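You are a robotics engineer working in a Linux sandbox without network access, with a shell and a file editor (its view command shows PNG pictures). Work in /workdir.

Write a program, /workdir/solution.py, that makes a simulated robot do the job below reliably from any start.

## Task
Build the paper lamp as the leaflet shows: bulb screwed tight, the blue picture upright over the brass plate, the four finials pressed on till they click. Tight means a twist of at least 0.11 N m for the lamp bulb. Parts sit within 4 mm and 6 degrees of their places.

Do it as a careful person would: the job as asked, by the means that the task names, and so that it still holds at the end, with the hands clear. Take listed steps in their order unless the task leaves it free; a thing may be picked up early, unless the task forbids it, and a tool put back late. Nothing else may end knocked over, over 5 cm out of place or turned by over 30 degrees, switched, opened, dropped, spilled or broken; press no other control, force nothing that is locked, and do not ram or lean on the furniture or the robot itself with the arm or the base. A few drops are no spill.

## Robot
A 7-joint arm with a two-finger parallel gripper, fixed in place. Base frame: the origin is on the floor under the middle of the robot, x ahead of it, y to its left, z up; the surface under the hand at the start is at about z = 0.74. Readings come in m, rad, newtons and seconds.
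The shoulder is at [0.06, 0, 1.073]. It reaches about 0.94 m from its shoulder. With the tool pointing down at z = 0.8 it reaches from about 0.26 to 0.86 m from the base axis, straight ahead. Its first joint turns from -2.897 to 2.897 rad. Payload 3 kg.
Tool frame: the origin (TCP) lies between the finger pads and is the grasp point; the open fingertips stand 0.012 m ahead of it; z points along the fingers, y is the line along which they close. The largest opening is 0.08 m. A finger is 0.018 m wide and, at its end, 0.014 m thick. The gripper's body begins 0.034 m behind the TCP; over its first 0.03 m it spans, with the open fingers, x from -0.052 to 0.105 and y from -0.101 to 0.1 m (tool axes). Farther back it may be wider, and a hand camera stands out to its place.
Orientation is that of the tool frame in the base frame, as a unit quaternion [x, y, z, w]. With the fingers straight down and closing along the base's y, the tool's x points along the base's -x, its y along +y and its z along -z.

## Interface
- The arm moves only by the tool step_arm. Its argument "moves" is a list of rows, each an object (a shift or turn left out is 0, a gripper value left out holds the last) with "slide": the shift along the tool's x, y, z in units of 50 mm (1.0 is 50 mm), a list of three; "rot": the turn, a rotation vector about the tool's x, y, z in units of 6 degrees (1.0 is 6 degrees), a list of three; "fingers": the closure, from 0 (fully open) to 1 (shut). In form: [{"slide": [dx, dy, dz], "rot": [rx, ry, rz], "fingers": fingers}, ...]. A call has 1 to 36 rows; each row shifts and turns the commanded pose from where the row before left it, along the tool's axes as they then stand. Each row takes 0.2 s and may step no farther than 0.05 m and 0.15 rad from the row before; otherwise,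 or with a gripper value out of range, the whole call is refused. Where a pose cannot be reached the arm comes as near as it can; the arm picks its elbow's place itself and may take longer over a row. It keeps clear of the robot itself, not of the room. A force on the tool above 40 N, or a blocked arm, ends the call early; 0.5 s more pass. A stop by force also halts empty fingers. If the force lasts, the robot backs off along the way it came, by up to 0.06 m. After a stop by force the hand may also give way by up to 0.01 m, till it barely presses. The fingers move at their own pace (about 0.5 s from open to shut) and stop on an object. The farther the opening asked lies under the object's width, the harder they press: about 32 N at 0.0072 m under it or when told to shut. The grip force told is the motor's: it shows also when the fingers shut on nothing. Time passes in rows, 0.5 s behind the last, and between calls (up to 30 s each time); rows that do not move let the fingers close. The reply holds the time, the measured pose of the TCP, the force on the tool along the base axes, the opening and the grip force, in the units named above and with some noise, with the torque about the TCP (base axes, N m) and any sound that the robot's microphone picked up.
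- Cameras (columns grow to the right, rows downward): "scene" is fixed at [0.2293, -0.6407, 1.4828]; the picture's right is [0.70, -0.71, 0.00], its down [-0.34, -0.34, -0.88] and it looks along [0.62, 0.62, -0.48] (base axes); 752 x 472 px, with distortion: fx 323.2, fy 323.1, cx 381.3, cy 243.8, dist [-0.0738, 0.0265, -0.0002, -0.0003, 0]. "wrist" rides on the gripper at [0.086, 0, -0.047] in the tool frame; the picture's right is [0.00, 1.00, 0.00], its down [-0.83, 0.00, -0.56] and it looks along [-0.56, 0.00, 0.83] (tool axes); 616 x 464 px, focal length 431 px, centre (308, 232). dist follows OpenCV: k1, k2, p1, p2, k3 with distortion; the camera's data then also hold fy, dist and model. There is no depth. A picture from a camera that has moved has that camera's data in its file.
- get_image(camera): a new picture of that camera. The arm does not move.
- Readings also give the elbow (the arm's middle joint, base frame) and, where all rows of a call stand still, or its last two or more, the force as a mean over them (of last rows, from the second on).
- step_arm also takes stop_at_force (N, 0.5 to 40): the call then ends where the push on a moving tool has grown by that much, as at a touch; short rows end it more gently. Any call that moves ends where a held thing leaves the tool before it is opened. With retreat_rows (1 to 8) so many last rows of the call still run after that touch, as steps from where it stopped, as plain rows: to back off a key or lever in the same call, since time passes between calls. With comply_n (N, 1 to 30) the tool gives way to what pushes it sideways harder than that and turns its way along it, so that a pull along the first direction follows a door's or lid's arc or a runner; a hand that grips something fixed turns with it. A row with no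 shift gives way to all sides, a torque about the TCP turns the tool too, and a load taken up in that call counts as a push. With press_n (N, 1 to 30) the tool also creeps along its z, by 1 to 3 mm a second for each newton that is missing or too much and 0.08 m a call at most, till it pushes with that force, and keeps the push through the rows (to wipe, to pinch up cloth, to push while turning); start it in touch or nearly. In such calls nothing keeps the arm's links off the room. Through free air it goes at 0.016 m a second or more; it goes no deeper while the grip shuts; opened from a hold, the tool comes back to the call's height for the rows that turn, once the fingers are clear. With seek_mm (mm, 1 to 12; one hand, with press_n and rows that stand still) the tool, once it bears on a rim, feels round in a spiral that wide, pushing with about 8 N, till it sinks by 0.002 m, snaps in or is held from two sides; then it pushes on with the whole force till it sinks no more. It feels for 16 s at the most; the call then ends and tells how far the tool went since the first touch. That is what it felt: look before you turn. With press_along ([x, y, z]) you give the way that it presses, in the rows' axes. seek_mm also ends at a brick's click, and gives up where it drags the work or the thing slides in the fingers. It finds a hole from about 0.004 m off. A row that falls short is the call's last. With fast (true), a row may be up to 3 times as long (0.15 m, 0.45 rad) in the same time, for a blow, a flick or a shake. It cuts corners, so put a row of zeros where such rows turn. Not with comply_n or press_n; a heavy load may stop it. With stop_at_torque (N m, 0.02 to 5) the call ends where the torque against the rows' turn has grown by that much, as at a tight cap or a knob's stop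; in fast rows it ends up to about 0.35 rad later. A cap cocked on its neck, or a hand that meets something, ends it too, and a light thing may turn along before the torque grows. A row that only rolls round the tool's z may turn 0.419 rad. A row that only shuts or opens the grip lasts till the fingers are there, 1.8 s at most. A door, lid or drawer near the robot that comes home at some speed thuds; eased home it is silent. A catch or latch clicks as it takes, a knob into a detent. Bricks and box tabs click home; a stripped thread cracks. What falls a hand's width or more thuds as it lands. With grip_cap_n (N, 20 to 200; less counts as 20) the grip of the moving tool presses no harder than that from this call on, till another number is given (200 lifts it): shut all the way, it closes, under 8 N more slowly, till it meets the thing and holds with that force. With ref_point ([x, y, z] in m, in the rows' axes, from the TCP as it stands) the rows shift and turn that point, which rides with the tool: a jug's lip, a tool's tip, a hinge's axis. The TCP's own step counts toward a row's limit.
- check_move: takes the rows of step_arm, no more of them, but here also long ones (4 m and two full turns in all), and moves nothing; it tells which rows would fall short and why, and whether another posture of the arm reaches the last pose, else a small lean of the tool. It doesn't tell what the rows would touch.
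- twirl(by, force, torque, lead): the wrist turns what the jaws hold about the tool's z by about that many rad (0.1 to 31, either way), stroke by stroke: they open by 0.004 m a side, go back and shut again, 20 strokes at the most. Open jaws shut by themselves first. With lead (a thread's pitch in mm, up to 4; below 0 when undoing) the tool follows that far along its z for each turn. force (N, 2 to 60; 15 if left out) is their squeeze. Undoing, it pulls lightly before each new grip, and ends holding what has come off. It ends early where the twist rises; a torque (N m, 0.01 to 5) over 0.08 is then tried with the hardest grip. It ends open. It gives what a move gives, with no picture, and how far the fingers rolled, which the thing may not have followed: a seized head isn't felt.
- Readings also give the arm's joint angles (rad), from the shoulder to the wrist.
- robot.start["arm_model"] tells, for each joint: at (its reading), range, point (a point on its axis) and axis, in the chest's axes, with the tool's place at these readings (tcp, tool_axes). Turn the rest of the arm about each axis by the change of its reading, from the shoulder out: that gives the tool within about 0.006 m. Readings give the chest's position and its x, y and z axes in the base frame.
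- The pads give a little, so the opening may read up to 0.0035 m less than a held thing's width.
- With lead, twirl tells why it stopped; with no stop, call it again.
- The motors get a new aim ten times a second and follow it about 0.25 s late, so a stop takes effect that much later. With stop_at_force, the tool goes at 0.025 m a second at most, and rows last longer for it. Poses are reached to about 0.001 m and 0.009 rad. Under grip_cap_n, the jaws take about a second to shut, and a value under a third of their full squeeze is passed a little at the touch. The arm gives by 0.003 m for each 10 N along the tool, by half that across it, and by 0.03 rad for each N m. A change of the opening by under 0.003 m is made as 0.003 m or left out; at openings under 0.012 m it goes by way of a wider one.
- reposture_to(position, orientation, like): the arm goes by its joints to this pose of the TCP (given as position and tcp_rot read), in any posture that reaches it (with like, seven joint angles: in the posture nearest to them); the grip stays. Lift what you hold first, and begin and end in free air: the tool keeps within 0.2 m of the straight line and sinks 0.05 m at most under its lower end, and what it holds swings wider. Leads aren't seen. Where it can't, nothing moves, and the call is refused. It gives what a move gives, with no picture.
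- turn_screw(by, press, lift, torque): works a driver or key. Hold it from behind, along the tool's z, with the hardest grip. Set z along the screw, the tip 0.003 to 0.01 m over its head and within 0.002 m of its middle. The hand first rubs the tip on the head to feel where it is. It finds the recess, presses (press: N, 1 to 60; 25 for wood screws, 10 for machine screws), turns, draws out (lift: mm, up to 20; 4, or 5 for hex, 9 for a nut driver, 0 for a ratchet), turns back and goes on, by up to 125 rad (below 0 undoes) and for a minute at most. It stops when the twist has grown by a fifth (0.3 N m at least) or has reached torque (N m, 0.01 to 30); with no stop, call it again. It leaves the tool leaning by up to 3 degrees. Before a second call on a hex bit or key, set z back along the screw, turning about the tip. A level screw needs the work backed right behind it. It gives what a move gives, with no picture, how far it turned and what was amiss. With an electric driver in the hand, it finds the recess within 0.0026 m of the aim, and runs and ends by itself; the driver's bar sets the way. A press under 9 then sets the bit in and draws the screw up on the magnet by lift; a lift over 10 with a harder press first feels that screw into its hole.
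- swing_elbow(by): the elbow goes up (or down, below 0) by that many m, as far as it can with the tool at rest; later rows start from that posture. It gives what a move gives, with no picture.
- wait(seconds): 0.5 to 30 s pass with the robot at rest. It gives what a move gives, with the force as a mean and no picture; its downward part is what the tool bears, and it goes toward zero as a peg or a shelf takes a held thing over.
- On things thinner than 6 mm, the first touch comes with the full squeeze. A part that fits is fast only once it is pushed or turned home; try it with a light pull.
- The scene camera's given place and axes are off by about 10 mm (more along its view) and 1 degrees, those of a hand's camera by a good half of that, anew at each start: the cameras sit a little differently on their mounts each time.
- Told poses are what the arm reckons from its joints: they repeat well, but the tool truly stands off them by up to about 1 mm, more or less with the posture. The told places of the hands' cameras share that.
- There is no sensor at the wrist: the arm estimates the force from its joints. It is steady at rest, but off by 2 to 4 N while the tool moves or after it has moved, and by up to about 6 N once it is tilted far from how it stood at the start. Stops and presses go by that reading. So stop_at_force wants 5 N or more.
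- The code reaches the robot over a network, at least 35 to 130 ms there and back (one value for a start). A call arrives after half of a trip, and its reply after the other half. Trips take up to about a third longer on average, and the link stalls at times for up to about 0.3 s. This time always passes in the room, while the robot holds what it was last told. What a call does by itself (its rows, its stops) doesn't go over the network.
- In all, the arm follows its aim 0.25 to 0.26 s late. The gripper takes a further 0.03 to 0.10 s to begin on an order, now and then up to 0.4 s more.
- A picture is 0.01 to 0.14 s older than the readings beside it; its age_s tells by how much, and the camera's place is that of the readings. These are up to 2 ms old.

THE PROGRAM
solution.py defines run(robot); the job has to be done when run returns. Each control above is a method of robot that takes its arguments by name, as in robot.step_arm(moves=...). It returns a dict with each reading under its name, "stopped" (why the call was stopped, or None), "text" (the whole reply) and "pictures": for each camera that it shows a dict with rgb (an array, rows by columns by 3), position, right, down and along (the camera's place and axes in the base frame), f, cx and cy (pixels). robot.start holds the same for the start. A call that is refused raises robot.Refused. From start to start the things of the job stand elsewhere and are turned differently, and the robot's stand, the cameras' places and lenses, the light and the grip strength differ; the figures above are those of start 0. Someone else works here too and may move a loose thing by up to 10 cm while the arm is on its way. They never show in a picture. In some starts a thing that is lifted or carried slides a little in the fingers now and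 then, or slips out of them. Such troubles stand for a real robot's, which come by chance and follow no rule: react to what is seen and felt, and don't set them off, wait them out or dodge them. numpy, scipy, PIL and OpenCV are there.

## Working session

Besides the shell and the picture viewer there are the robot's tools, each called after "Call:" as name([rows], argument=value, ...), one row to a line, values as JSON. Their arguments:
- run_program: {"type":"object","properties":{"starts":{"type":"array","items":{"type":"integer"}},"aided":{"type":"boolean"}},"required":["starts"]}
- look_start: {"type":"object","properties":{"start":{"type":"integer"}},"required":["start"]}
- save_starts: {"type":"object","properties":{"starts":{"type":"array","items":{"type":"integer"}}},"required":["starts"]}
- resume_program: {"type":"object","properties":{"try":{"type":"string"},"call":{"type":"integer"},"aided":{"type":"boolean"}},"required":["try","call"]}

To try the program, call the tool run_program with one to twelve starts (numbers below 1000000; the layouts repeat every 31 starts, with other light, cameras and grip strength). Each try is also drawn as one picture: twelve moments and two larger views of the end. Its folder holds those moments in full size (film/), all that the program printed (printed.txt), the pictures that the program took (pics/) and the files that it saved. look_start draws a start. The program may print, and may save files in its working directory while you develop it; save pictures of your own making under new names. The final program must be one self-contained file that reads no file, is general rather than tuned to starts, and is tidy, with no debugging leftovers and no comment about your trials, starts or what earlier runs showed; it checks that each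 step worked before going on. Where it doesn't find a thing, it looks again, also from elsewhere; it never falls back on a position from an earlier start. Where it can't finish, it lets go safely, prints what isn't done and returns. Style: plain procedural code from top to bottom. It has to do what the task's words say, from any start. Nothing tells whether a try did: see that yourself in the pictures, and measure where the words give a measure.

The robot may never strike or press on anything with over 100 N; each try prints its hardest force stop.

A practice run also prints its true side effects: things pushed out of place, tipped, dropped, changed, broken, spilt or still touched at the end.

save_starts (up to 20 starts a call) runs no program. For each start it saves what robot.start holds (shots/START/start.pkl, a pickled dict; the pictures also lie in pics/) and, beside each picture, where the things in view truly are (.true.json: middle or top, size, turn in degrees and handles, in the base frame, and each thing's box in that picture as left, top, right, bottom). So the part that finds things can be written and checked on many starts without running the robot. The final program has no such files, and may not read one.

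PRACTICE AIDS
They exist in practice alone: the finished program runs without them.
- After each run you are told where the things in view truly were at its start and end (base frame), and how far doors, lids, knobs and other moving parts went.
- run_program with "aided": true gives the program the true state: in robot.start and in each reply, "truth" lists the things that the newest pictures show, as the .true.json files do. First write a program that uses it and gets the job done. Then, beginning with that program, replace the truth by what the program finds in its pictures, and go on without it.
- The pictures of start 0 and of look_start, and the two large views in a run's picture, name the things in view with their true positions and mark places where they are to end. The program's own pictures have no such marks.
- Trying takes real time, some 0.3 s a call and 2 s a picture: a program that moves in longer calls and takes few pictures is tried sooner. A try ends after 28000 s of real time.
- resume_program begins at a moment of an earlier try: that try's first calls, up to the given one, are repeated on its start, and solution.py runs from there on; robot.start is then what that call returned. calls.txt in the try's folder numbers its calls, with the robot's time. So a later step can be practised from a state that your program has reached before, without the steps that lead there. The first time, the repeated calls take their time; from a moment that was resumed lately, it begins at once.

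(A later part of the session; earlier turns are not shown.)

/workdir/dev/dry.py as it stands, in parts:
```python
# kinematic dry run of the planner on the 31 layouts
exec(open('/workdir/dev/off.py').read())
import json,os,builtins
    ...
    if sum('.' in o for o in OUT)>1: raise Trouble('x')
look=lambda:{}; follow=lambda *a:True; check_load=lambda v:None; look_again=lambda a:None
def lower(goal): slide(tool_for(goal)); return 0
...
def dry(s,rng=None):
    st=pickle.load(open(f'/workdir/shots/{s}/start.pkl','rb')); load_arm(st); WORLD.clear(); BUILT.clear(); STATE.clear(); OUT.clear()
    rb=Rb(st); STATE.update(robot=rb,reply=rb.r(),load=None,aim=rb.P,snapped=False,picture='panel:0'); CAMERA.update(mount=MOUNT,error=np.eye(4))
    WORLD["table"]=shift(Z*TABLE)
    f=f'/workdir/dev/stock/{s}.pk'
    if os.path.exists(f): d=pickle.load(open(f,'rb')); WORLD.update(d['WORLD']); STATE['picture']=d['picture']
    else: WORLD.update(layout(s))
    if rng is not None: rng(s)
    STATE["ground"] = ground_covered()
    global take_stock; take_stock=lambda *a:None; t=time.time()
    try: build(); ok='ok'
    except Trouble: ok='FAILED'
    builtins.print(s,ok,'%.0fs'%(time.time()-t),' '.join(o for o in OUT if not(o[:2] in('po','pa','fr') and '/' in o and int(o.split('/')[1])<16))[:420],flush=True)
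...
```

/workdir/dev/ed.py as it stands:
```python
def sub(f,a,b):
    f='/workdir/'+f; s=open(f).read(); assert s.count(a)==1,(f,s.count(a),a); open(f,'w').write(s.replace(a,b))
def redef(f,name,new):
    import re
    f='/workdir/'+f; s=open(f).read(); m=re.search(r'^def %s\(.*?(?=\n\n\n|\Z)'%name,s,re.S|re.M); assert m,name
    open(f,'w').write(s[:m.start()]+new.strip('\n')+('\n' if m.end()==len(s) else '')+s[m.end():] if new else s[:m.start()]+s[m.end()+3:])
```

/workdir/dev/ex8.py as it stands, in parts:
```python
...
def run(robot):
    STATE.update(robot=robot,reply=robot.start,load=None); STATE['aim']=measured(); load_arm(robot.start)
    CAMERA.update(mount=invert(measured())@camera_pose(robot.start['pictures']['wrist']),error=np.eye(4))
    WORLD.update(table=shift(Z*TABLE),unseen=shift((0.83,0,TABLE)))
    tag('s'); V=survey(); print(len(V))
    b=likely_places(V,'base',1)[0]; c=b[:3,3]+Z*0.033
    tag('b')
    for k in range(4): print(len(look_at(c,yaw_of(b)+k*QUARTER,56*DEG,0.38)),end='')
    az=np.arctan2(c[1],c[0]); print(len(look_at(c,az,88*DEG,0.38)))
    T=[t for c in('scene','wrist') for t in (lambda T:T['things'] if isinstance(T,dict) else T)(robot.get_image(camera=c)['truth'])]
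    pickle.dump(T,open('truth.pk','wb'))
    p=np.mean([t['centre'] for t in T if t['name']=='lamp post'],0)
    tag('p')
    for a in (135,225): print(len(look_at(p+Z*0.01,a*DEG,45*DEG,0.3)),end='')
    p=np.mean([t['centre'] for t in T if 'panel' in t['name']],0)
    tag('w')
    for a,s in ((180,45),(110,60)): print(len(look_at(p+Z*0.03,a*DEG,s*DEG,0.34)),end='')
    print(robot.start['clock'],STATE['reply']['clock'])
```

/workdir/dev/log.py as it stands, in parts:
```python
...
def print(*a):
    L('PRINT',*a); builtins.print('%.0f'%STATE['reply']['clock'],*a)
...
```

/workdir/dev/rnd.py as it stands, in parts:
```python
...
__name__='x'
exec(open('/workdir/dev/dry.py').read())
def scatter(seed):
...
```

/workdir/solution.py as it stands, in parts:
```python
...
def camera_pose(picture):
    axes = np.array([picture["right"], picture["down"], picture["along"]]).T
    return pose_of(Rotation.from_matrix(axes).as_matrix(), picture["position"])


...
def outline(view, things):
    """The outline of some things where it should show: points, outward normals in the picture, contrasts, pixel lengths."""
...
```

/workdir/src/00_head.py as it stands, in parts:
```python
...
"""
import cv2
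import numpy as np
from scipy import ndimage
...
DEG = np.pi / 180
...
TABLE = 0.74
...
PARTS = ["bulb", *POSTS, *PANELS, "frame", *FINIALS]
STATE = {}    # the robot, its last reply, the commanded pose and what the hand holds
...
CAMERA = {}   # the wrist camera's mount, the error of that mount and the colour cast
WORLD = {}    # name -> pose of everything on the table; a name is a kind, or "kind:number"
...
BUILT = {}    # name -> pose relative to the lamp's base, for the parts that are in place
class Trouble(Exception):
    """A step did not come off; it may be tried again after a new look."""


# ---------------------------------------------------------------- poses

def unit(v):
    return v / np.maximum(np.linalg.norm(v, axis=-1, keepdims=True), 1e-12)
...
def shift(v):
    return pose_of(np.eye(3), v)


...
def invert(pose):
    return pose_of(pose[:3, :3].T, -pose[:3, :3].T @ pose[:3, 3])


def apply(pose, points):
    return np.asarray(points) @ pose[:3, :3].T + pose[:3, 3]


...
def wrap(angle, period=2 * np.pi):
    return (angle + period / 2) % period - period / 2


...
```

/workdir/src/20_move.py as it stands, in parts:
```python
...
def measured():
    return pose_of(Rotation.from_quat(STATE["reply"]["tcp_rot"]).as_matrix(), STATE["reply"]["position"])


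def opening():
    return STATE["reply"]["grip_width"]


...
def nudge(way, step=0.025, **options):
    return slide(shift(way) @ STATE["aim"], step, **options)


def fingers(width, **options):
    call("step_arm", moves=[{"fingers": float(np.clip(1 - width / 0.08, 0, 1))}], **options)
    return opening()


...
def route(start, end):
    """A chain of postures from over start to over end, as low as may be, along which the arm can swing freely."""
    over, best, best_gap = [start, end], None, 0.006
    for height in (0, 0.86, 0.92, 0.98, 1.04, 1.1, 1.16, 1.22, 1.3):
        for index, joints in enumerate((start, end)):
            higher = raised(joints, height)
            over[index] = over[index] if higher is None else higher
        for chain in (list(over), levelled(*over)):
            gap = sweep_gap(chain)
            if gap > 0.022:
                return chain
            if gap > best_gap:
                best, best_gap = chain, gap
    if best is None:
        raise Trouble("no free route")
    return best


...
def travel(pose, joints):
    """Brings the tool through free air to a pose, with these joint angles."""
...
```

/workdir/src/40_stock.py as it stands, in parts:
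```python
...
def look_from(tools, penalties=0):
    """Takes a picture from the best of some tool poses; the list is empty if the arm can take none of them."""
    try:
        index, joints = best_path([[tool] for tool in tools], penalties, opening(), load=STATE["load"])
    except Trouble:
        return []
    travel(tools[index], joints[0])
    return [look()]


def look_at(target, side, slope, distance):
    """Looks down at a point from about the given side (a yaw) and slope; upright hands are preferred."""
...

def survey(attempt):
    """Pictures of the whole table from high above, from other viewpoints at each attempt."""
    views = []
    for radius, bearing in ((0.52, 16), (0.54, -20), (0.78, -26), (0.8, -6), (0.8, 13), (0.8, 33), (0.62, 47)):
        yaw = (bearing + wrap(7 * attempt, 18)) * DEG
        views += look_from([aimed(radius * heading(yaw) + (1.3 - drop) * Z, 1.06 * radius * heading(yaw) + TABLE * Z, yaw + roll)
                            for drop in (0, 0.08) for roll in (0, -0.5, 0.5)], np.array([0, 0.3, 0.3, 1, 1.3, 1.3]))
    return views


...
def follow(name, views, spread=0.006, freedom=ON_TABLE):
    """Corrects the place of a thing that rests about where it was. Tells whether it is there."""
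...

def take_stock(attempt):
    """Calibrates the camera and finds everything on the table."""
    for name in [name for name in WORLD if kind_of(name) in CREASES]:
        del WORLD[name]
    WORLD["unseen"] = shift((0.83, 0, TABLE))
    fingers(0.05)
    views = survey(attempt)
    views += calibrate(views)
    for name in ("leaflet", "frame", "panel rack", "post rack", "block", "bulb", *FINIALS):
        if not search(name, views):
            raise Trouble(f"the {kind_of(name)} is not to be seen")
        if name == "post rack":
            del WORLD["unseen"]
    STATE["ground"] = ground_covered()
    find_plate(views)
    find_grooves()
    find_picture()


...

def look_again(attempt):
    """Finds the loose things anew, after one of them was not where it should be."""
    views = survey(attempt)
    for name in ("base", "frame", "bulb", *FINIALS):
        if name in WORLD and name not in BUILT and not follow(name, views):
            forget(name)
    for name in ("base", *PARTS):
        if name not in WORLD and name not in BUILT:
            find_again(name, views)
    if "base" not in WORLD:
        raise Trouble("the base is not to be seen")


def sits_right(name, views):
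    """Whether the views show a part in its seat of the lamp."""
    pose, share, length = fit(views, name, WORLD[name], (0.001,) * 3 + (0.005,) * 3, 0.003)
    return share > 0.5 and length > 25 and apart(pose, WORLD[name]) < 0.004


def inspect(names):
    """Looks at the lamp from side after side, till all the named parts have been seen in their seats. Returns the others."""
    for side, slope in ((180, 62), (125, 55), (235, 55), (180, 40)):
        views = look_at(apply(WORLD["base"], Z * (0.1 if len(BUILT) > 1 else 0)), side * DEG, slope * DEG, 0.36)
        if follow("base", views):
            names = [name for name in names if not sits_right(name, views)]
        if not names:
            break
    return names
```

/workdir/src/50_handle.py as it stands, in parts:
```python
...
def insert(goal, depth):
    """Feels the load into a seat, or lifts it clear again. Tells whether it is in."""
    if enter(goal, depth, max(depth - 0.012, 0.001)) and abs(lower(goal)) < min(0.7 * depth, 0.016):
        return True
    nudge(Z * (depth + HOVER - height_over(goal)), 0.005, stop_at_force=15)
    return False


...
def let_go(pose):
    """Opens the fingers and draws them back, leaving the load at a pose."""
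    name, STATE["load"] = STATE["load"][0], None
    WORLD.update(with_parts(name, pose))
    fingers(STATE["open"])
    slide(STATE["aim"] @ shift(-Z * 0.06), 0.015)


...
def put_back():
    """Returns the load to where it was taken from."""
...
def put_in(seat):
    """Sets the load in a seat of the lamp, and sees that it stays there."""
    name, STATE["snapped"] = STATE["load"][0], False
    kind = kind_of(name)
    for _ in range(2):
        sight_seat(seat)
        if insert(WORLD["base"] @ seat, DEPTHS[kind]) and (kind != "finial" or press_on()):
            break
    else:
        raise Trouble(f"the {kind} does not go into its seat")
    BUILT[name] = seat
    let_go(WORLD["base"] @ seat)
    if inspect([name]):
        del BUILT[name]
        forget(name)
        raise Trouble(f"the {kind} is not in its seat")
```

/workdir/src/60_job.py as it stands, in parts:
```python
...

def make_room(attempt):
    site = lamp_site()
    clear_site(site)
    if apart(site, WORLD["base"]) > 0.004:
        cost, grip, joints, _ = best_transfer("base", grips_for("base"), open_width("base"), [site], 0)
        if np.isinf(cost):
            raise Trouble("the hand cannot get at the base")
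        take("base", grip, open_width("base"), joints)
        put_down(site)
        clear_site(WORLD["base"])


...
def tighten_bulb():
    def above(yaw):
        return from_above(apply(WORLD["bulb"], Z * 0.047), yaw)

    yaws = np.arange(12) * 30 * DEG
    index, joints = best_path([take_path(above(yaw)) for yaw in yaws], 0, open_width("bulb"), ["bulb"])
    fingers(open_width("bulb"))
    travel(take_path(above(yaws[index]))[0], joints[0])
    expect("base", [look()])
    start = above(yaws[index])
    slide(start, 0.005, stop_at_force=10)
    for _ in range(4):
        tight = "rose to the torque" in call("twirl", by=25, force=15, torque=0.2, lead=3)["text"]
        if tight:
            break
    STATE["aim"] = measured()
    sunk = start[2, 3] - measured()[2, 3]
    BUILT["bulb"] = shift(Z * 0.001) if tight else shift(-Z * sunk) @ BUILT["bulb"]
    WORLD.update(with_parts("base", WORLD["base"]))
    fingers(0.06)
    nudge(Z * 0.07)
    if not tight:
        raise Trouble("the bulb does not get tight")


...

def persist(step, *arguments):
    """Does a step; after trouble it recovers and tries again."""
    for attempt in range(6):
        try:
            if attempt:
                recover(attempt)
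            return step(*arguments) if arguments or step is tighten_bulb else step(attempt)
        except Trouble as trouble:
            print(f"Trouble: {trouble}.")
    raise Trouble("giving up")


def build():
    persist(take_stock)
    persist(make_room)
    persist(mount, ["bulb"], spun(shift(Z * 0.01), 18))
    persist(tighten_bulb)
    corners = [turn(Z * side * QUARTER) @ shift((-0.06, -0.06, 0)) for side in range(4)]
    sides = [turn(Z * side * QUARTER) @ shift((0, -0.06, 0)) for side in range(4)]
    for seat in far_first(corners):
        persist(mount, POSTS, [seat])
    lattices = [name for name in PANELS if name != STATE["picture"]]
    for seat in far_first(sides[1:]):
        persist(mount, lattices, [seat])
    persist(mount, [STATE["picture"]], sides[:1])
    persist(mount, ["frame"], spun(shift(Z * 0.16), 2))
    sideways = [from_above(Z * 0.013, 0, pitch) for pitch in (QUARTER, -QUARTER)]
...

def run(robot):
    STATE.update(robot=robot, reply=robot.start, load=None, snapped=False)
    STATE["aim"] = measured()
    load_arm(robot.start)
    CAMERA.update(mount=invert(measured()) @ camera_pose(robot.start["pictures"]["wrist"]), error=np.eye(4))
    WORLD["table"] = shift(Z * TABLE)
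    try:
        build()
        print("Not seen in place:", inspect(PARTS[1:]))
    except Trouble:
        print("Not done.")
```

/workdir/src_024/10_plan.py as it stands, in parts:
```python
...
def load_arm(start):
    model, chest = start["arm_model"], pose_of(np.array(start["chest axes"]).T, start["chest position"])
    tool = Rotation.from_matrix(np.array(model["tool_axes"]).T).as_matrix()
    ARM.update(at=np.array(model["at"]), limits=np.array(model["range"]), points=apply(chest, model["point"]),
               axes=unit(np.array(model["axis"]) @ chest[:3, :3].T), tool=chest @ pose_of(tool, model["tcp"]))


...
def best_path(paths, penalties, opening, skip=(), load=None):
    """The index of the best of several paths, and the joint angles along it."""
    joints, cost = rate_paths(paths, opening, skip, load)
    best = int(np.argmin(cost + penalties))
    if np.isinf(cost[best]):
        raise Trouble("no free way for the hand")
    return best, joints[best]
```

```bash
cd /workdir; python3 - <<'E'
import sys; sys.path.insert(0,'/workdir/dev')
from ed import *
sub('src/40_stock.py','''def survey(attempt):
    """Pictures of the whole table from high above, from other viewpoints at each attempt."""
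    views = []
''','''def survey():
    """Pictures of the whole table from high above, from other viewpoints after each trouble."""
    views = []
''')
sub('src/40_stock.py','wrap(7 * attempt, 18)','wrap(7 * STATE["troubles"], 18)')
sub('src/40_stock.py','def take_stock(attempt):','def take_stock():')
sub('src/40_stock.py','''    views = survey(attempt)
    views += cal''','''    views = survey()
    views += cal''')
sub('src/40_stock.py','def look_again(attempt):','def look_again():')
sub('src/40_stock.py','survey(attempt)','survey()')
sub('src/40_stock.py','''        index, joints = best_path([[tool] for tool in tools], penalties, opening(), load=STATE["load"])
    except Trouble:
        return []
    travel(tools[index], joints[0])
    return [look()]''','''        index, joints = best_path([[tool] for tool in tools], penalties, opening(), load=STATE["load"])
        travel(tools[index], joints[0])
    except NoWay:
        return []
    return [look()]''')
sub('src/00_head.py','''    """A step did not come off; it may be tried again after a new look."""
''','''    """A step did not come off; it may be tried again after a new look."""


class NoWay(Trouble):
    """The arm cannot get to a pose without meeting something."""
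''')
sub('src/10_plan.py','raise Trouble("no free way for the hand")','raise NoWay("the hand has no free way")')
sub('src/20_move.py','raise Trouble("no free route")','raise NoWay("the arm has no free route")')
redef('src/40_stock.py','inspect','''
def inspect(names):
    """Looks at the lamp from side after side till some parts have shown in their seats. Returns those that are missing."""
    missing = set()
    for side, slope in ((180, 62), (125, 55), (235, 55), (180, 40)):
        views = look_at(apply(WORLD["base"], Z * (0.1 if len(BUILT) > 1 else 0)), side * DEG, slope * DEG, 0.36)
        if views:
            names = [name for name in names if not sits_right(name, views)] if follow("base", views) else names
            missing |= {name for name in names if outline(views[0], {name: WORLD[name]})[3].sum() > 40}
        if not names:
            break
    return [name for name in names if name in missing]
''')
sub('src/50_handle.py','    if inspect([name]):','    if kind != "finial" and inspect([name]):')
sub('src/20_move.py','''        fingers(STATE["open"])
        raise''','''        if opening() > 0.003:       # it may still hang by a thinner part
            nudge(-Z * 0.025, 0.002, stop_at_force=5)
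        fingers(STATE["open"])
        raise''')
sub('src/60_job.py','def make_room(attempt):','def make_room():')
redef('src/60_job.py','recover','''
def recover():
    """Puts back what the hand holds, and looks for the loose things again."""
    if STATE["load"]:
        put_back()
    if "picture" in STATE:
        look_again()
''')
redef('src/60_job.py','persist','''
def persist(step, *arguments):
    """Does a step; after trouble it recovers and tries again."""
    for attempt in range(6):
        try:
            if attempt:
                recover()
            return step(*arguments)
        except Trouble as trouble:
            print(f"Trouble: {trouble}.")
            STATE["troubles"] += 1
    raise Trouble("the trouble does not pass")


def stand_clear():
    """Puts back what the hand holds, or else sets it on whatever is below, and raises the hand."""
    with suppress(Trouble):
        if STATE["load"]:
            put_back()
    with suppress(Trouble):
        if STATE["load"]:
            nudge(-Z * 0.5, 0.005, stop_at_force=6)
            let_go(measured() @ STATE["load"][1])
    with suppress(Trouble):
        nudge(Z * 0.05, stop_at_force=10)
''')
redef('src/60_job.py','run','''
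def run(robot):
    STATE.update(robot=robot, reply=robot.start, load=None, snapped=False, tight=False, troubles=0)
    STATE["aim"] = measured()
    load_arm(robot.start)
    CAMERA.update(mount=invert(measured()) @ camera_pose(robot.start["pictures"]["wrist"]), error=np.eye(4))
    WORLD["table"] = shift(Z * TABLE)
    try:
        build()
        missing = inspect(PARTS[1:])
    except Trouble:
        stand_clear()
        missing = [name for name in PARTS if name not in BUILT]
    undone = [f"the {name.replace(':', ' ')} is not in place" for name in missing] + ["the bulb is not tight"] * (not STATE["tight"])
    print(f"Not done: {'; '.join(undone)}." if undone else "The lamp is built.")
''')
sub('src/60_job.py','''        tight = "rose''','''        tight = STATE["tight"] = "rose''')
sub('src/00_head.py','import cv2\n','from contextlib import suppress\n\nimport cv2\n')
sub('dev/dry.py','look_again=lambda a:None','look_again=lambda:None')
sub('dev/dry.py',"snapped=False,","snapped=False,troubles=0,")
E
python3 dev/dry.py 11; cat src/*.py dev/log.py > solution.py; python3 -c "
for l in (3,4,6,8,12,15,16,18,29,30,2,5): print(l+31*7,end=',')"
```

```text
11 ok 30s bae/0 ->30 bub/0 fi3/15 fi0/0 fi1/0 fi2/0
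220,221,223,225,229,232,233,235,246,247,219,222,
```

Call:
run_program(starts=[220,221,223,225,229,232,233,235,246,247,219,222], aided=true)

```text
start 220: the program ran to its end; ended at 926 s after 483 calls; force stops 0; side effects: none; picture: runs/025_start220/film.png
truly, at the start (base frame, m): paper lamp base middle [0.77, 0.043, 0.767], turned -98.0 degrees; lamp post middle [0.75, 0.515, 0.847], turned 0.0 degrees; lamp post middle [0.75, 0.465, 0.847], turned -90.0 degrees; lamp post middle [0.75, 0.415, 0.847], turned 90.0 degrees; lamp post middle [0.75, 0.365, 0.847], turned 180.0 degrees; white lattice panel middle [0.763, -0.12, 0.825], turned -90.0 degrees; white lattice panel middle [0.713, -0.12, 0.825], turned -90.0 degrees; white lattice panel middle [0.667, -0.12, 0.825], turned -90.0 degrees; blue picture panel middle [0.613, -0.12, 0.825], turned -90.0 degrees; lamp top frame middle [0.607, 0.472, 0.769], turned 61.0 degrees; lamp bulb middle [0.546, 0.084, 0.755], turned 146.0 degrees; brass finial middle [0.764, 0.18, 0.749], turned -160.0 degrees; brass finial middle [0.727, 0.244, 0.749], turned -5.0 degrees; brass finial middle [0.496, -0.064, 0.749], turned 4.0 degrees; brass finial middle [0.467, -0.125, 0.749], turned 86.0 degrees
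truly, at the end (base frame, m): paper lamp base middle [0.722, 0.073, 0.767], turned -90.0 degrees; lamp post middle [0.661, 0.014, 0.857], turned 0.0 degrees; lamp post middle [0.662, 0.134, 0.858], turned -90.0 degrees; lamp post middle [0.781, 0.013, 0.858], turned 90.0 degrees; lamp post middle [0.782, 0.133, 0.858], turned 180.0 degrees; white lattice panel middle [0.721, 0.133, 0.853], turned 180.0 degrees; white lattice panel middle [0.781, 0.073, 0.853], turned 90.0 degrees; white lattice panel middle [0.721, 0.013, 0.853], turned 0.0 degrees; blue picture panel middle [0.662, 0.074, 0.853], turned -90.0 degrees; lamp top frame middle [0.721, 0.073, 0.963], turned 90.0 degrees; brass finial middle [0.782, 0.133, 0.962], turned -12.0 degrees; brass finial middle [0.781, 0.013, 0.962], turned -123.0 degrees; brass finial middle [0.661, 0.014, 0.962], turned -111.0 degrees; brass finial middle [0.662, 0.134, 0.962], turned 111.0 degrees
926 The lamp is built.

start 221: the program ran to its end; ended at 883 s after 470 calls; force stops 0; side effects: none; picture: runs/025_start221/film.png
truly, at the start (base frame, m): paper lamp base middle [0.693, 0.157, 0.767], turned -81.0 degrees; lamp post middle [0.75, 0.515, 0.847], turned 0.0 degrees; lamp post middle [0.75, 0.465, 0.847], turned -90.0 degrees; lamp post middle [0.75, 0.415, 0.847], turned 90.0 degrees; lamp post middle [0.75, 0.365, 0.847], turned 180.0 degrees; white lattice panel middle [0.763, -0.12, 0.825], turned -90.0 degrees; white lattice panel middle [0.713, -0.12, 0.825], turned -90.0 degrees; white lattice panel middle [0.667, -0.12, 0.825], turned -90.0 degrees; blue picture panel middle [0.613, -0.12, 0.825], turned -90.0 degrees; lamp top frame middle [0.604, 0.4, 0.769],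 turned -97.0 degrees; lamp bulb middle [0.491, 0.069, 0.755], turned -37.0 degrees; brass finial middle [0.818, 0.192, 0.749], turned 28.0 degrees; brass finial middle [0.52, 0.209, 0.749], turned -46.0 degrees; brass finial middle [0.55, 0.081, 0.749], turned 116.0 degrees; brass finial middle [0.463, 0.39, 0.749], turned -140.0 degrees
truly, at the end (base frame, m): paper lamp base middle [0.693, 0.156, 0.767], turned -83.0 degrees; lamp post middle [0.64, 0.09, 0.857], turned 7.0 degrees; lamp post middle [0.626, 0.209, 0.858], turned -83.0 degrees; lamp post middle [0.76, 0.104, 0.858], turned 97.0 degrees; lamp post middle [0.745, 0.224, 0.857], turned -173.0 degrees; white lattice panel middle [0.752, 0.163, 0.853], turned 97.0 degrees; white lattice panel middle [0.685, 0.216, 0.853], turned -173.0 degrees; white lattice panel middle [0.699, 0.097, 0.853], turned 7.0 degrees; blue picture panel middle [0.633, 0.15, 0.853], turned -83.0 degrees; lamp top frame middle [0.692, 0.156, 0.963], turned -83.0 degrees; brass finial middle [0.76, 0.104, 0.962], turned -53.0 degrees; brass finial middle [0.64, 0.09, 0.962], turned -103.0 degrees; brass finial middle [0.626, 0.209, 0.962], turned 88.0 degrees; brass finial middle [0.745, 0.224, 0.962], turned -27.0 degrees
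883 The lamp is built.

start 223: the program ran to its end; ended at 930 s after 495 calls; force stops 0; side effects: none; picture: runs/025_start223/film.png
truly, at the start (base frame, m): paper lamp base middle [0.723, -0.031, 0.767], turned -81.0 degrees; lamp post middle [0.75, 0.415, 0.847], turned 0.0 degrees; lamp post middle [0.75, 0.365, 0.847], turned -90.0 degrees; lamp post middle [0.75, 0.315, 0.847], turned 90.0 degrees; lamp post middle [0.75, 0.265, 0.847], turned 180.0 degrees; white lattice panel middle [0.763, -0.22, 0.825], turned -90.0 degrees; white lattice panel middle [0.713, -0.22, 0.825], turned -90.0 degrees; white lattice panel middle [0.667, -0.22, 0.825], turned -90.0 degrees; blue picture panel middle [0.613, -0.22, 0.825], turned -90.0 degrees; lamp top frame middle [0.612, 0.47, 0.769], turned -6.0 degrees; lamp bulb middle [0.704, -0.316, 0.755], turned -178.0 degrees; brass finial middle [0.764, 0.108, 0.749], turned -118.0 degrees; brass finial middle [0.605, 0.176, 0.749], turned -173.0 degrees; brass finial middle [0.664, 0.173, 0.749], turned -127.0 degrees; brass finial middle [0.56, 0.352, 0.749], turned -78.0 degrees
truly, at the end (base frame, m): paper lamp base middle [0.723, -0.032, 0.767], turned -82.0 degrees; lamp post middle [0.672, -0.1, 0.858], turned 8.0 degrees; lamp post middle [0.655, 0.019, 0.857], turned -82.0 degrees; lamp post middle [0.791, -0.083, 0.857], turned 98.0 degrees; lamp post middle [0.774, 0.036, 0.858], turned -172.0 degrees; white lattice panel middle [0.73, -0.091, 0.853], turned 8.0 degrees; white lattice panel middle [0.782, -0.023, 0.853], turned 98.0 degrees; white lattice panel middle [0.714, 0.028, 0.853], turned -172.0 degrees; blue picture panel middle [0.663, -0.04, 0.853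], turned -82.0 degrees; lamp top frame middle [0.722, -0.032, 0.963], turned -82.0 degrees; brass finial middle [0.655, 0.019, 0.962], turned 89.0 degrees; brass finial middle [0.791, -0.083, 0.962], turned 34.0 degrees; brass finial middle [0.774, 0.037, 0.962], turned 99.0 degrees; brass finial middle [0.672, -0.1, 0.962], turned -106.0 degrees
432 Trouble: the post slipped out of the fingers.
930 The lamp is built.

start 225: the program ran to its end; ended at 944 s after 483 calls; force stops 0; side effects: none; picture: runs/025_start225/film.png
truly, at the start (base frame, m): paper lamp base middle [0.542, 0.212, 0.767], turned 77.0 degrees; lamp post middle [0.65, 0.515, 0.847], turned 0.0 degrees; lamp post middle [0.65, 0.465, 0.847], turned -90.0 degrees; lamp post middle [0.65, 0.415, 0.847], turned 90.0 degrees; lamp post middle [0.65, 0.365, 0.847], turned 180.0 degrees; white lattice panel middle [0.663, -0.12, 0.825], turned -90.0 degrees; white lattice panel middle [0.613, -0.12, 0.825], turned -90.0 degrees; white lattice panel middle [0.567, -0.12, 0.825], turned -90.0 degrees; blue picture panel middle [0.513, -0.12, 0.825], turned -90.0 degrees; lamp top frame middle [0.516, 0.529, 0.769], turned 124.0 degrees; lamp bulb middle [0.4, 0.061, 0.755], turned -16.0 degrees; brass finial middle [0.513, -0.006, 0.749], turned 104.0 degrees; brass finial middle [0.554, 0.377, 0.749], turned 139.0 degrees; brass finial middle [0.699, 0.353, 0.749], turned -171.0 degrees; brass finial middle [0.702, 0.028, 0.749], turned -99.0 degrees
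truly, at the end (base frame, m): paper lamp base middle [0.565, 0.11, 0.767], turned 76.0 degrees; lamp post middle [0.492, 0.067, 0.857], turned -15.0 degrees; lamp post middle [0.522, 0.183, 0.857], turned -105.0 degrees; lamp post middle [0.608, 0.037, 0.857], turned 75.0 degrees; lamp post middle [0.638, 0.153, 0.857], turned 165.0 degrees; white lattice panel middle [0.581, 0.167, 0.853], turned 165.0 degrees; white lattice panel middle [0.55, 0.051, 0.853], turned -15.0 degrees; white lattice panel middle [0.507, 0.124, 0.853], turned -104.0 degrees; blue picture panel middle [0.623, 0.094, 0.853], turned 76.0 degrees; lamp top frame middle [0.565, 0.11, 0.963], turned 75.0 degrees; brass finial middle [0.608, 0.037, 0.962], turned -68.0 degrees; brass finial middle [0.638, 0.153, 0.962], turned -34.0 degrees; brass finial middle [0.492, 0.067, 0.963], turned -77.0 degrees; brass finial middle [0.522, 0.183, 0.962], turned 86.0 degrees
943 The lamp is built.

start 229: the program ran to its end; ended at 904 s after 473 calls; force stops 0; side effects: none; picture: runs/025_start229/film.png
truly, at the start (base frame, m): paper lamp base middle [0.568, 0.064, 0.767], turned 24.0 degrees; lamp post middle [0.65, 0.415, 0.847], turned 0.0 degrees; lamp post middle [0.65, 0.365, 0.847], turned -90.0 degrees; lamp post middle [0.65, 0.315, 0.847], turned 90.0 degrees; lamp post middle [0.65, 0.265, 0.847], turned 180.0 degrees; white lattice panel middle [0.663, -0.22, 0.825], turned -90.0 degrees; white lattice panel middle [0.613, -0.22, 0.825], turned -90.0 degrees; white lattice panel middle [0.567, -0.22, 0.825], turned -90.0 degrees; blue picture panel middle [0.513, -0.22, 0.825], turned -90.0 degrees; lamp top frame middle [0.538, 0.384, 0.769],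 turned -94.0 degrees; lamp bulb middle [0.672, -0.079, 0.755], turned 121.0 degrees; brass finial middle [0.427, 0.102, 0.749], turned 68.0 degrees; brass finial middle [0.608, -0.089, 0.749], turned -10.0 degrees; brass finial middle [0.423, 0.039, 0.749], turned -122.0 degrees; brass finial middle [0.418, -0.222, 0.749], turned -130.0 degrees
truly, at the end (base frame, m): paper lamp base middle [0.567, 0.065, 0.767], turned 22.0 degrees; lamp post middle [0.489, 0.099, 0.857], turned -68.0 degrees; lamp post middle [0.601, 0.143, 0.857], turned -158.0 degrees; lamp post middle [0.534, -0.013, 0.857], turned 22.0 degrees; lamp post middle [0.645, 0.031, 0.857], turned 112.0 degrees; white lattice panel middle [0.623, 0.088, 0.853], turned 111.0 degrees; white lattice panel middle [0.545, 0.12, 0.853], turned -158.0 degrees; white lattice panel middle [0.512, 0.042, 0.853], turned -68.0 degrees; blue picture panel middle [0.59, 0.009, 0.853], turned 22.0 degrees; lamp top frame middle [0.567, 0.064, 0.963], turned -159.0 degrees; brass finial middle [0.534, -0.013, 0.962], turned -9.0 degrees; brass finial middle [0.645, 0.031, 0.962], turned -41.0 degrees; brass finial middle [0.489, 0.099, 0.962], turned 127.0 degrees; brass finial middle [0.601, 0.143, 0.962], turned 90.0 degrees
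904 The lamp is built.

start 232: the program ran to its end; ended at 914 s after 512 calls; force stops 0; side effects: none; picture: runs/025_start232/film.png
truly, at the start (base frame, m): paper lamp base middle [0.65, 0.153, 0.767], turned 4.0 degrees; lamp post middle [0.7, 0.515, 0.847], turned 0.0 degrees; lamp post middle [0.7, 0.465, 0.847], turned -90.0 degrees; lamp post middle [0.7, 0.415, 0.847], turned 90.0 degrees; lamp post middle [0.7, 0.365, 0.847], turned 180.0 degrees; white lattice panel middle [0.713, -0.12, 0.825], turned -90.0 degrees; white lattice panel middle [0.663, -0.12, 0.825], turned -90.0 degrees; white lattice panel middle [0.617, -0.12, 0.825], turned -90.0 degrees; blue picture panel middle [0.563, -0.12, 0.825], turned -90.0 degrees; lamp top frame middle [0.565, 0.459, 0.769], turned -77.0 degrees; lamp bulb middle [0.777, -0.027, 0.755], turned -107.0 degrees; brass finial middle [0.576, -0.029, 0.749], turned -157.0 degrees; brass finial middle [0.774, 0.333, 0.749], turned 172.0 degrees; brass finial middle [0.505, 0.163, 0.749], turned -30.0 degrees; brass finial middle [0.498, 0.095, 0.749], turned -119.0 degrees
truly, at the end (base frame, m): paper lamp base middle [0.719, 0.137, 0.767], turned 10.0 degrees; lamp post middle [0.67, 0.067, 0.858], turned 10.0 degrees; lamp post middle [0.649, 0.185, 0.857], turned -80.0 degrees; lamp post middle [0.789, 0.088, 0.857], turned 101.0 degrees; lamp post middle [0.767, 0.206, 0.858], turned -170.0 degrees; white lattice panel middle [0.778, 0.146, 0.853], turned 100.0 degrees; white lattice panel middle [0.708, 0.195, 0.853], turned -170.0 degrees; white lattice panel middle [0.66, 0.125, 0.853], turned -80.0 degrees; blue picture panel middle [0.729, 0.078, 0.853], turned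 10.0 degrees; lamp top frame middle [0.718, 0.137, 0.963], turned -170.0 degrees; brass finial middle [0.649, 0.185, 0.962], turned -130.0 degrees; brass finial middle [0.789, 0.088, 0.962], turned -100.0 degrees; brass finial middle [0.767, 0.206, 0.962], turned 121.0 degrees; brass finial middle [0.67, 0.067, 0.962], turned -88.0 degrees
791 Trouble: the finial slipped out of the fingers.
914 The lamp is built.

start 233: the program ran to its end; ended at 961 s after 514 calls; force stops 0; side effects: none; picture: runs/025_start233/film.png
truly, at the start (base frame, m): paper lamp base middle [0.559, 0.125, 0.767], turned -2.0 degrees; lamp post middle [0.7, 0.465, 0.847], turned 0.0 degrees; lamp post middle [0.7, 0.415, 0.847], turned -90.0 degrees; lamp post middle [0.7, 0.365, 0.847], turned 90.0 degrees; lamp post middle [0.7, 0.315, 0.847], turned 180.0 degrees; white lattice panel middle [0.713, -0.17, 0.825], turned -90.0 degrees; white lattice panel middle [0.663, -0.17, 0.825], turned -90.0 degrees; white lattice panel middle [0.617, -0.17, 0.825], turned -90.0 degrees; blue picture panel middle [0.563, -0.17, 0.825], turned -90.0 degrees; lamp top frame middle [0.55, 0.42, 0.769], turned -152.0 degrees; lamp bulb middle [0.424, 0.015, 0.755], turned 46.0 degrees; brass finial middle [0.698, 0.235, 0.749], turned -164.0 degrees; brass finial middle [0.67, -0.037, 0.749], turned -99.0 degrees; brass finial middle [0.438, 0.164, 0.749], turned -54.0 degrees; brass finial middle [0.687, 0.163, 0.749], turned 150.0 degrees
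truly, at the end (base frame, m): paper lamp base middle [0.559, 0.125, 0.767], turned -4.0 degrees; lamp post middle [0.495, 0.068, 0.857], turned -3.0 degrees; lamp post middle [0.503, 0.188, 0.857], turned -93.0 degrees; lamp post middle [0.615, 0.061, 0.857], turned 87.0 degrees; lamp post middle [0.623, 0.181, 0.857], turned 177.0 degrees; white lattice panel middle [0.619, 0.122, 0.853], turned 86.0 degrees; white lattice panel middle [0.563, 0.185, 0.853], turned 176.0 degrees; white lattice panel middle [0.499, 0.128, 0.853], turned -94.0 degrees; blue picture panel middle [0.555, 0.065, 0.853], turned -3.0 degrees; lamp top frame middle [0.559, 0.125, 0.963], turned 177.0 degrees; brass finial middle [0.503, 0.188, 0.962], turned 123.0 degrees; brass finial middle [0.615, 0.061, 0.962], turned -95.0 degrees; brass finial middle [0.623, 0.181, 0.962], turned 57.0 degrees; brass finial middle [0.495, 0.068, 0.962], turned -122.0 degrees
54 Trouble: the leaflet is not to be seen.
960 The lamp is built.

start 235: the program ran to its end; ended at 994 s after 549 calls; force stops 0; side effects: none; picture: runs/025_start235/film.png
truly, at the start (base frame, m): paper lamp base middle [0.532, 0.285, 0.767], turned 166.0 degrees; lamp post middle [0.7, 0.515, 0.847], turned 0.0 degrees; lamp post middle [0.7, 0.465, 0.847], turned -90.0 degrees; lamp post middle [0.7, 0.415, 0.847], turned 90.0 degrees; lamp post middle [0.7, 0.365, 0.847], turned 180.0 degrees; white lattice panel middle [0.713, -0.12, 0.825], turned -90.0 degrees; white lattice panel middle [0.663, -0.12, 0.825], turned -90.0 degrees; white lattice panel middle [0.617, -0.12, 0.825], turned -90.0 degrees; blue picture panel middle [0.563, -0.12, 0.825], turned -90.0 degrees; lamp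 top frame middle [0.498, 0.554, 0.769], turned 143.0 degrees; lamp bulb middle [0.62, 0.141, 0.755], turned 157.0 degrees; brass finial middle [0.505, -0.058, 0.749], turned 168.0 degrees; brass finial middle [0.65, 0.449, 0.749], turned 157.0 degrees; brass finial middle [0.533, 0.106, 0.749], turned 45.0 degrees; brass finial middle [0.702, 0.303, 0.749], turned -10.0 degrees
truly, at the end (base frame, m): paper lamp base middle [0.577, 0.23, 0.767], turned 165.0 degrees; lamp post middle [0.504, 0.187, 0.857], turned -15.0 degrees; lamp post middle [0.534, 0.303, 0.858], turned -105.0 degrees; lamp post middle [0.62, 0.156, 0.858], turned 76.0 degrees; lamp post middle [0.65, 0.273, 0.857], turned 165.0 degrees; white lattice panel middle [0.635, 0.214, 0.853], turned 76.0 degrees; white lattice panel middle [0.562, 0.172, 0.853], turned -15.0 degrees; white lattice panel middle [0.519, 0.246, 0.853], turned -105.0 degrees; blue picture panel middle [0.592, 0.288, 0.853], turned 165.0 degrees; lamp top frame middle [0.576, 0.23, 0.963], turned 165.0 degrees; brass finial middle [0.533, 0.303, 0.963], turned 120.0 degrees; brass finial middle [0.65, 0.273, 0.962], turned 97.0 degrees; brass finial middle [0.62, 0.156, 0.962], turned -106.0 degrees; brass finial middle [0.504, 0.187, 0.962], turned -127.0 degrees
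55 Trouble: the leaflet is not to be seen.
821 Trouble: the fingers did not get hold of the finial.
994 The lamp is built.

start 246: the program ran to its end; ended at 931 s after 509 calls; force stops 0; side effects: none; picture: runs/025_start246/film.png
truly, at the start (base frame, m): paper lamp base middle [0.729, 0.096, 0.767], turned 100.0 degrees; lamp post middle [0.7, 0.465, 0.847], turned 0.0 degrees; lamp post middle [0.7, 0.415, 0.847], turned -90.0 degrees; lamp post middle [0.7, 0.365, 0.847], turned 90.0 degrees; lamp post middle [0.7, 0.315, 0.847], turned 180.0 degrees; white lattice panel middle [0.713, -0.17, 0.825], turned -90.0 degrees; white lattice panel middle [0.663, -0.17, 0.825], turned -90.0 degrees; white lattice panel middle [0.617, -0.17, 0.825], turned -90.0 degrees; blue picture panel middle [0.563, -0.17, 0.825], turned -90.0 degrees; lamp top frame middle [0.558, 0.44, 0.769], turned 93.0 degrees; lamp bulb middle [0.459, 0.021, 0.755], turned 161.0 degrees; brass finial middle [0.688, -0.072, 0.749], turned 41.0 degrees; brass finial middle [0.416, 0.3, 0.749], turned 40.0 degrees; brass finial middle [0.502, 0.119, 0.749], turned 108.0 degrees; brass finial middle [0.747, 0.236, 0.749], turned 144.0 degrees
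truly, at the end (base frame, m): paper lamp base middle [0.638, 0.179, 0.767], turned 108.0 degrees; lamp post middle [0.599, 0.103, 0.858], turned 18.0 degrees; lamp post middle [0.563, 0.218, 0.857], turned -72.0 degrees; lamp post middle [0.714, 0.141, 0.857], turned 108.0 degrees; lamp post middle [0.677, 0.255, 0.858], turned -162.0 degrees; white lattice panel middle [0.656, 0.122, 0.853], turned 18.0 degrees; white lattice panel middle [0.619, 0.236, 0.853], turned -162.0 degrees; white lattice panel middle [0.581, 0.16, 0.853], turned -72.0 degrees; blue picture panel middle [0.695, 0.199, 0.853], turned 108.0 degrees; lamp top frame middle [0.638, 0.18, 0.963], turned 108.0 degrees; brass finial middle [0.714, 0.141, 0.962], turned -40.0 degrees; brass finial middle [0.563, 0.218, 0.962], turned 126.0 degrees; brass finial middle [0.599, 0.103, 0.962], turned -126.0 degrees; brass finial middle [0.677, 0.255, 0.962], turned 73.0 degrees
931 The lamp is built.

start 247: the program ran to its end; ended at 880 s after 476 calls; force stops 0; side effects: none; picture: runs/025_start247/film.png
truly, at the start (base frame, m): paper lamp base middle [0.611, 0.192, 0.767], turned 21.0 degrees; lamp post middle [0.75, 0.465, 0.847], turned 0.0 degrees; lamp post middle [0.75, 0.415, 0.847], turned -90.0 degrees; lamp post middle [0.75, 0.365, 0.847], turned 90.0 degrees; lamp post middle [0.75, 0.315, 0.847], turned 180.0 degrees; white lattice panel middle [0.763, -0.17, 0.825], turned -90.0 degrees; white lattice panel middle [0.713, -0.17, 0.825], turned -90.0 degrees; white lattice panel middle [0.667, -0.17, 0.825], turned -90.0 degrees; blue picture panel middle [0.613, -0.17, 0.825], turned -90.0 degrees; lamp top frame middle [0.614, 0.449, 0.769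], turned 51.0 degrees; lamp bulb middle [0.654, 0.006, 0.755], turned 78.0 degrees; brass finial middle [0.831, 0.171, 0.749], turned -7.0 degrees; brass finial middle [0.465, -0.039, 0.749], turned -60.0 degrees; brass finial middle [0.477, 0.282, 0.749], turned 71.0 degrees; brass finial middle [0.588, -0.037, 0.749], turned 143.0 degrees
truly, at the end (base frame, m): paper lamp base middle [0.611, 0.192, 0.767], turned 21.0 degrees; lamp post middle [0.533, 0.226, 0.857], turned -69.0 degrees; lamp post middle [0.577, 0.114, 0.858], turned 22.0 degrees; lamp post middle [0.645, 0.27, 0.857], turned -158.0 degrees; lamp post middle [0.689, 0.158, 0.857], turned 111.0 degrees; white lattice panel middle [0.589, 0.247, 0.853], turned -159.0 degrees; white lattice panel middle [0.667, 0.213, 0.853], turned 112.0 degrees; white lattice panel middle [0.555, 0.17, 0.853], turned -69.0 degrees; blue picture panel middle [0.632, 0.135, 0.853], turned 22.0 degrees; lamp top frame middle [0.61, 0.192, 0.963], turned 21.0 degrees; brass finial middle [0.645, 0.27, 0.962], turned 136.0 degrees; brass finial middle [0.533, 0.226, 0.962], turned 130.0 degrees; brass finial middle [0.689, 0.158, 0.962], turned -45.0 degrees; brass finial middle [0.577, 0.114, 0.962], turned -87.0 degrees
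880 The lamp is built.

start 219: the program ran to its end; ended at 828 s after 479 calls; force stops 0; side effects: none; picture: runs/025_start219/film.png
truly, at the start (base frame, m): paper lamp base middle [0.614, 0.057, 0.767], turned 178.0 degrees; lamp post middle [0.75, 0.365, 0.847], turned 0.0 degrees; lamp post middle [0.75, 0.315, 0.847], turned -90.0 degrees; lamp post middle [0.75, 0.265, 0.847], turned 90.0 degrees; lamp post middle [0.75, 0.215, 0.847], turned 180.0 degrees; white lattice panel middle [0.763, -0.27, 0.825], turned -90.0 degrees; white lattice panel middle [0.713, -0.27, 0.825], turned -90.0 degrees; white lattice panel middle [0.667, -0.27, 0.825], turned -90.0 degrees; blue picture panel middle [0.613, -0.27, 0.825], turned -90.0 degrees; lamp top frame middle [0.589, 0.359, 0.769], turned 117.0 degrees; lamp bulb middle [0.736, -0.055, 0.755], turned 132.0 degrees; brass finial middle [0.829, 0.019, 0.749], turned -104.0 degrees; brass finial middle [0.481, -0.205, 0.749], turned -84.0 degrees; brass finial middle [0.802, -0.196, 0.749], turned 126.0 degrees; brass finial middle [0.643, -0.114, 0.749], turned 92.0 degrees
truly, at the end (base frame, m): paper lamp base middle [0.614, 0.056, 0.767], turned 178.0 degrees; lamp post middle [0.552, -0.002, 0.857], turned -2.0 degrees; lamp post middle [0.556, 0.118, 0.857], turned -92.0 degrees; lamp post middle [0.672, -0.005, 0.857], turned 89.0 degrees; lamp post middle [0.676, 0.114, 0.857], turned 178.0 degrees; white lattice panel middle [0.611, -0.003, 0.853], turned -2.0 degrees; white lattice panel middle [0.782, 0.032, 0.742], turned -93.0 degrees; white lattice panel middle [0.674, 0.055, 0.853], turned 89.0 degrees; blue picture panel middle [0.613, -0.27, 0.825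], turned -90.0 degrees; lamp top frame middle [0.589, 0.359, 0.769], turned 117.0 degrees; lamp bulb middle [0.614, 0.056, 0.807], turned 86.0 degrees; brass finial middle [0.52, -0.281, 0.749], turned 180.0 degrees; brass finial middle [0.481, -0.205, 0.749], turned -84.0 degrees; brass finial middle [0.802, -0.196, 0.749], turned 126.0 degrees; brass finial middle [0.517, 0.218, 0.749], turned -136.0 degrees
53 Trouble: the panel rack is not to be seen.
552 Trouble: the panel slipped out of the fingers.
629 Trouble: a part is not to be seen.
674 Trouble: the fingers did not get hold of the panel.
712 Trouble: the fingers did not get hold of the panel.
748 Trouble: the fingers did not get hold of the panel.
787 Trouble: the fingers did not get hold of the panel.
825 Trouble: the fingers did not get hold of the panel.
828 Not done: the panel 0 is not in place; the panel 2 is not in place; the frame is not in place; the finial 0 is not in place; the finial 1 is not in place; the finial 2 is not in place; the finial 3 is not in place.

start 222: the program ran to its end; ended at 1253 s after 725 calls; force stops 0; side effects: none; picture: runs/025_start222/film.png
truly, at the start (base frame, m): paper lamp base middle [0.637, 0.099, 0.767], turned 138.0 degrees; lamp post middle [0.75, 0.415, 0.847], turned 0.0 degrees; lamp post middle [0.75, 0.365, 0.847], turned -90.0 degrees; lamp post middle [0.75, 0.315, 0.847], turned 90.0 degrees; lamp post middle [0.75, 0.265, 0.847], turned 180.0 degrees; white lattice panel middle [0.763, -0.22, 0.825], turned -90.0 degrees; white lattice panel middle [0.713, -0.22, 0.825], turned -90.0 degrees; white lattice panel middle [0.667, -0.22, 0.825], turned -90.0 degrees; blue picture panel middle [0.613, -0.22, 0.825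], turned -90.0 degrees; lamp top frame middle [0.568, 0.409, 0.769], turned -104.0 degrees; lamp bulb middle [0.796, 0.003, 0.755], turned 179.0 degrees; brass finial middle [0.613, -0.117, 0.749], turned -53.0 degrees; brass finial middle [0.688, -0.101, 0.749], turned -9.0 degrees; brass finial middle [0.491, 0.009, 0.749], turned -96.0 degrees; brass finial middle [0.753, -0.103, 0.749], turned -94.0 degrees
truly, at the end (base frame, m): paper lamp base middle [0.637, 0.099, 0.767], turned 138.0 degrees; lamp post middle [0.552, 0.094, 0.857], turned -42.0 degrees; lamp post middle [0.631, 0.184, 0.858], turned -131.0 degrees; lamp post middle [0.641, 0.014, 0.857], turned 48.0 degrees; lamp post middle [0.721, 0.104, 0.857], turned 139.0 degrees; white lattice panel middle [0.591, 0.138, 0.853], turned -131.0 degrees; white lattice panel middle [0.597, 0.053, 0.853], turned -42.0 degrees; white lattice panel middle [0.681, 0.059, 0.853], turned 49.0 degrees; blue picture panel middle [0.677, 0.143, 0.853], turned 138.0 degrees; lamp top frame middle [0.636, 0.099, 0.963], turned 139.0 degrees; brass finial middle [0.641, 0.014, 0.962], turned -56.0 degrees; brass finial middle [0.721, 0.104, 0.962], turned -56.0 degrees; brass finial middle [0.631, 0.184, 0.962], turned 157.0 degrees; brass finial middle [0.552, 0.094, 0.962], turned 105.0 degrees
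874 Trouble: the robot refused a move (it found no way there; nothing moved).
941 Trouble: the robot refused a move (it found no way there; nothing moved).
1006 Trouble: the robot refused a move (it found no way there; nothing moved).
1074 Trouble: the robot refused a move (it found no way there; nothing moved).
1140 Trouble: the robot refused a move (it found no way there; nothing moved).
1253 The lamp is built.
```

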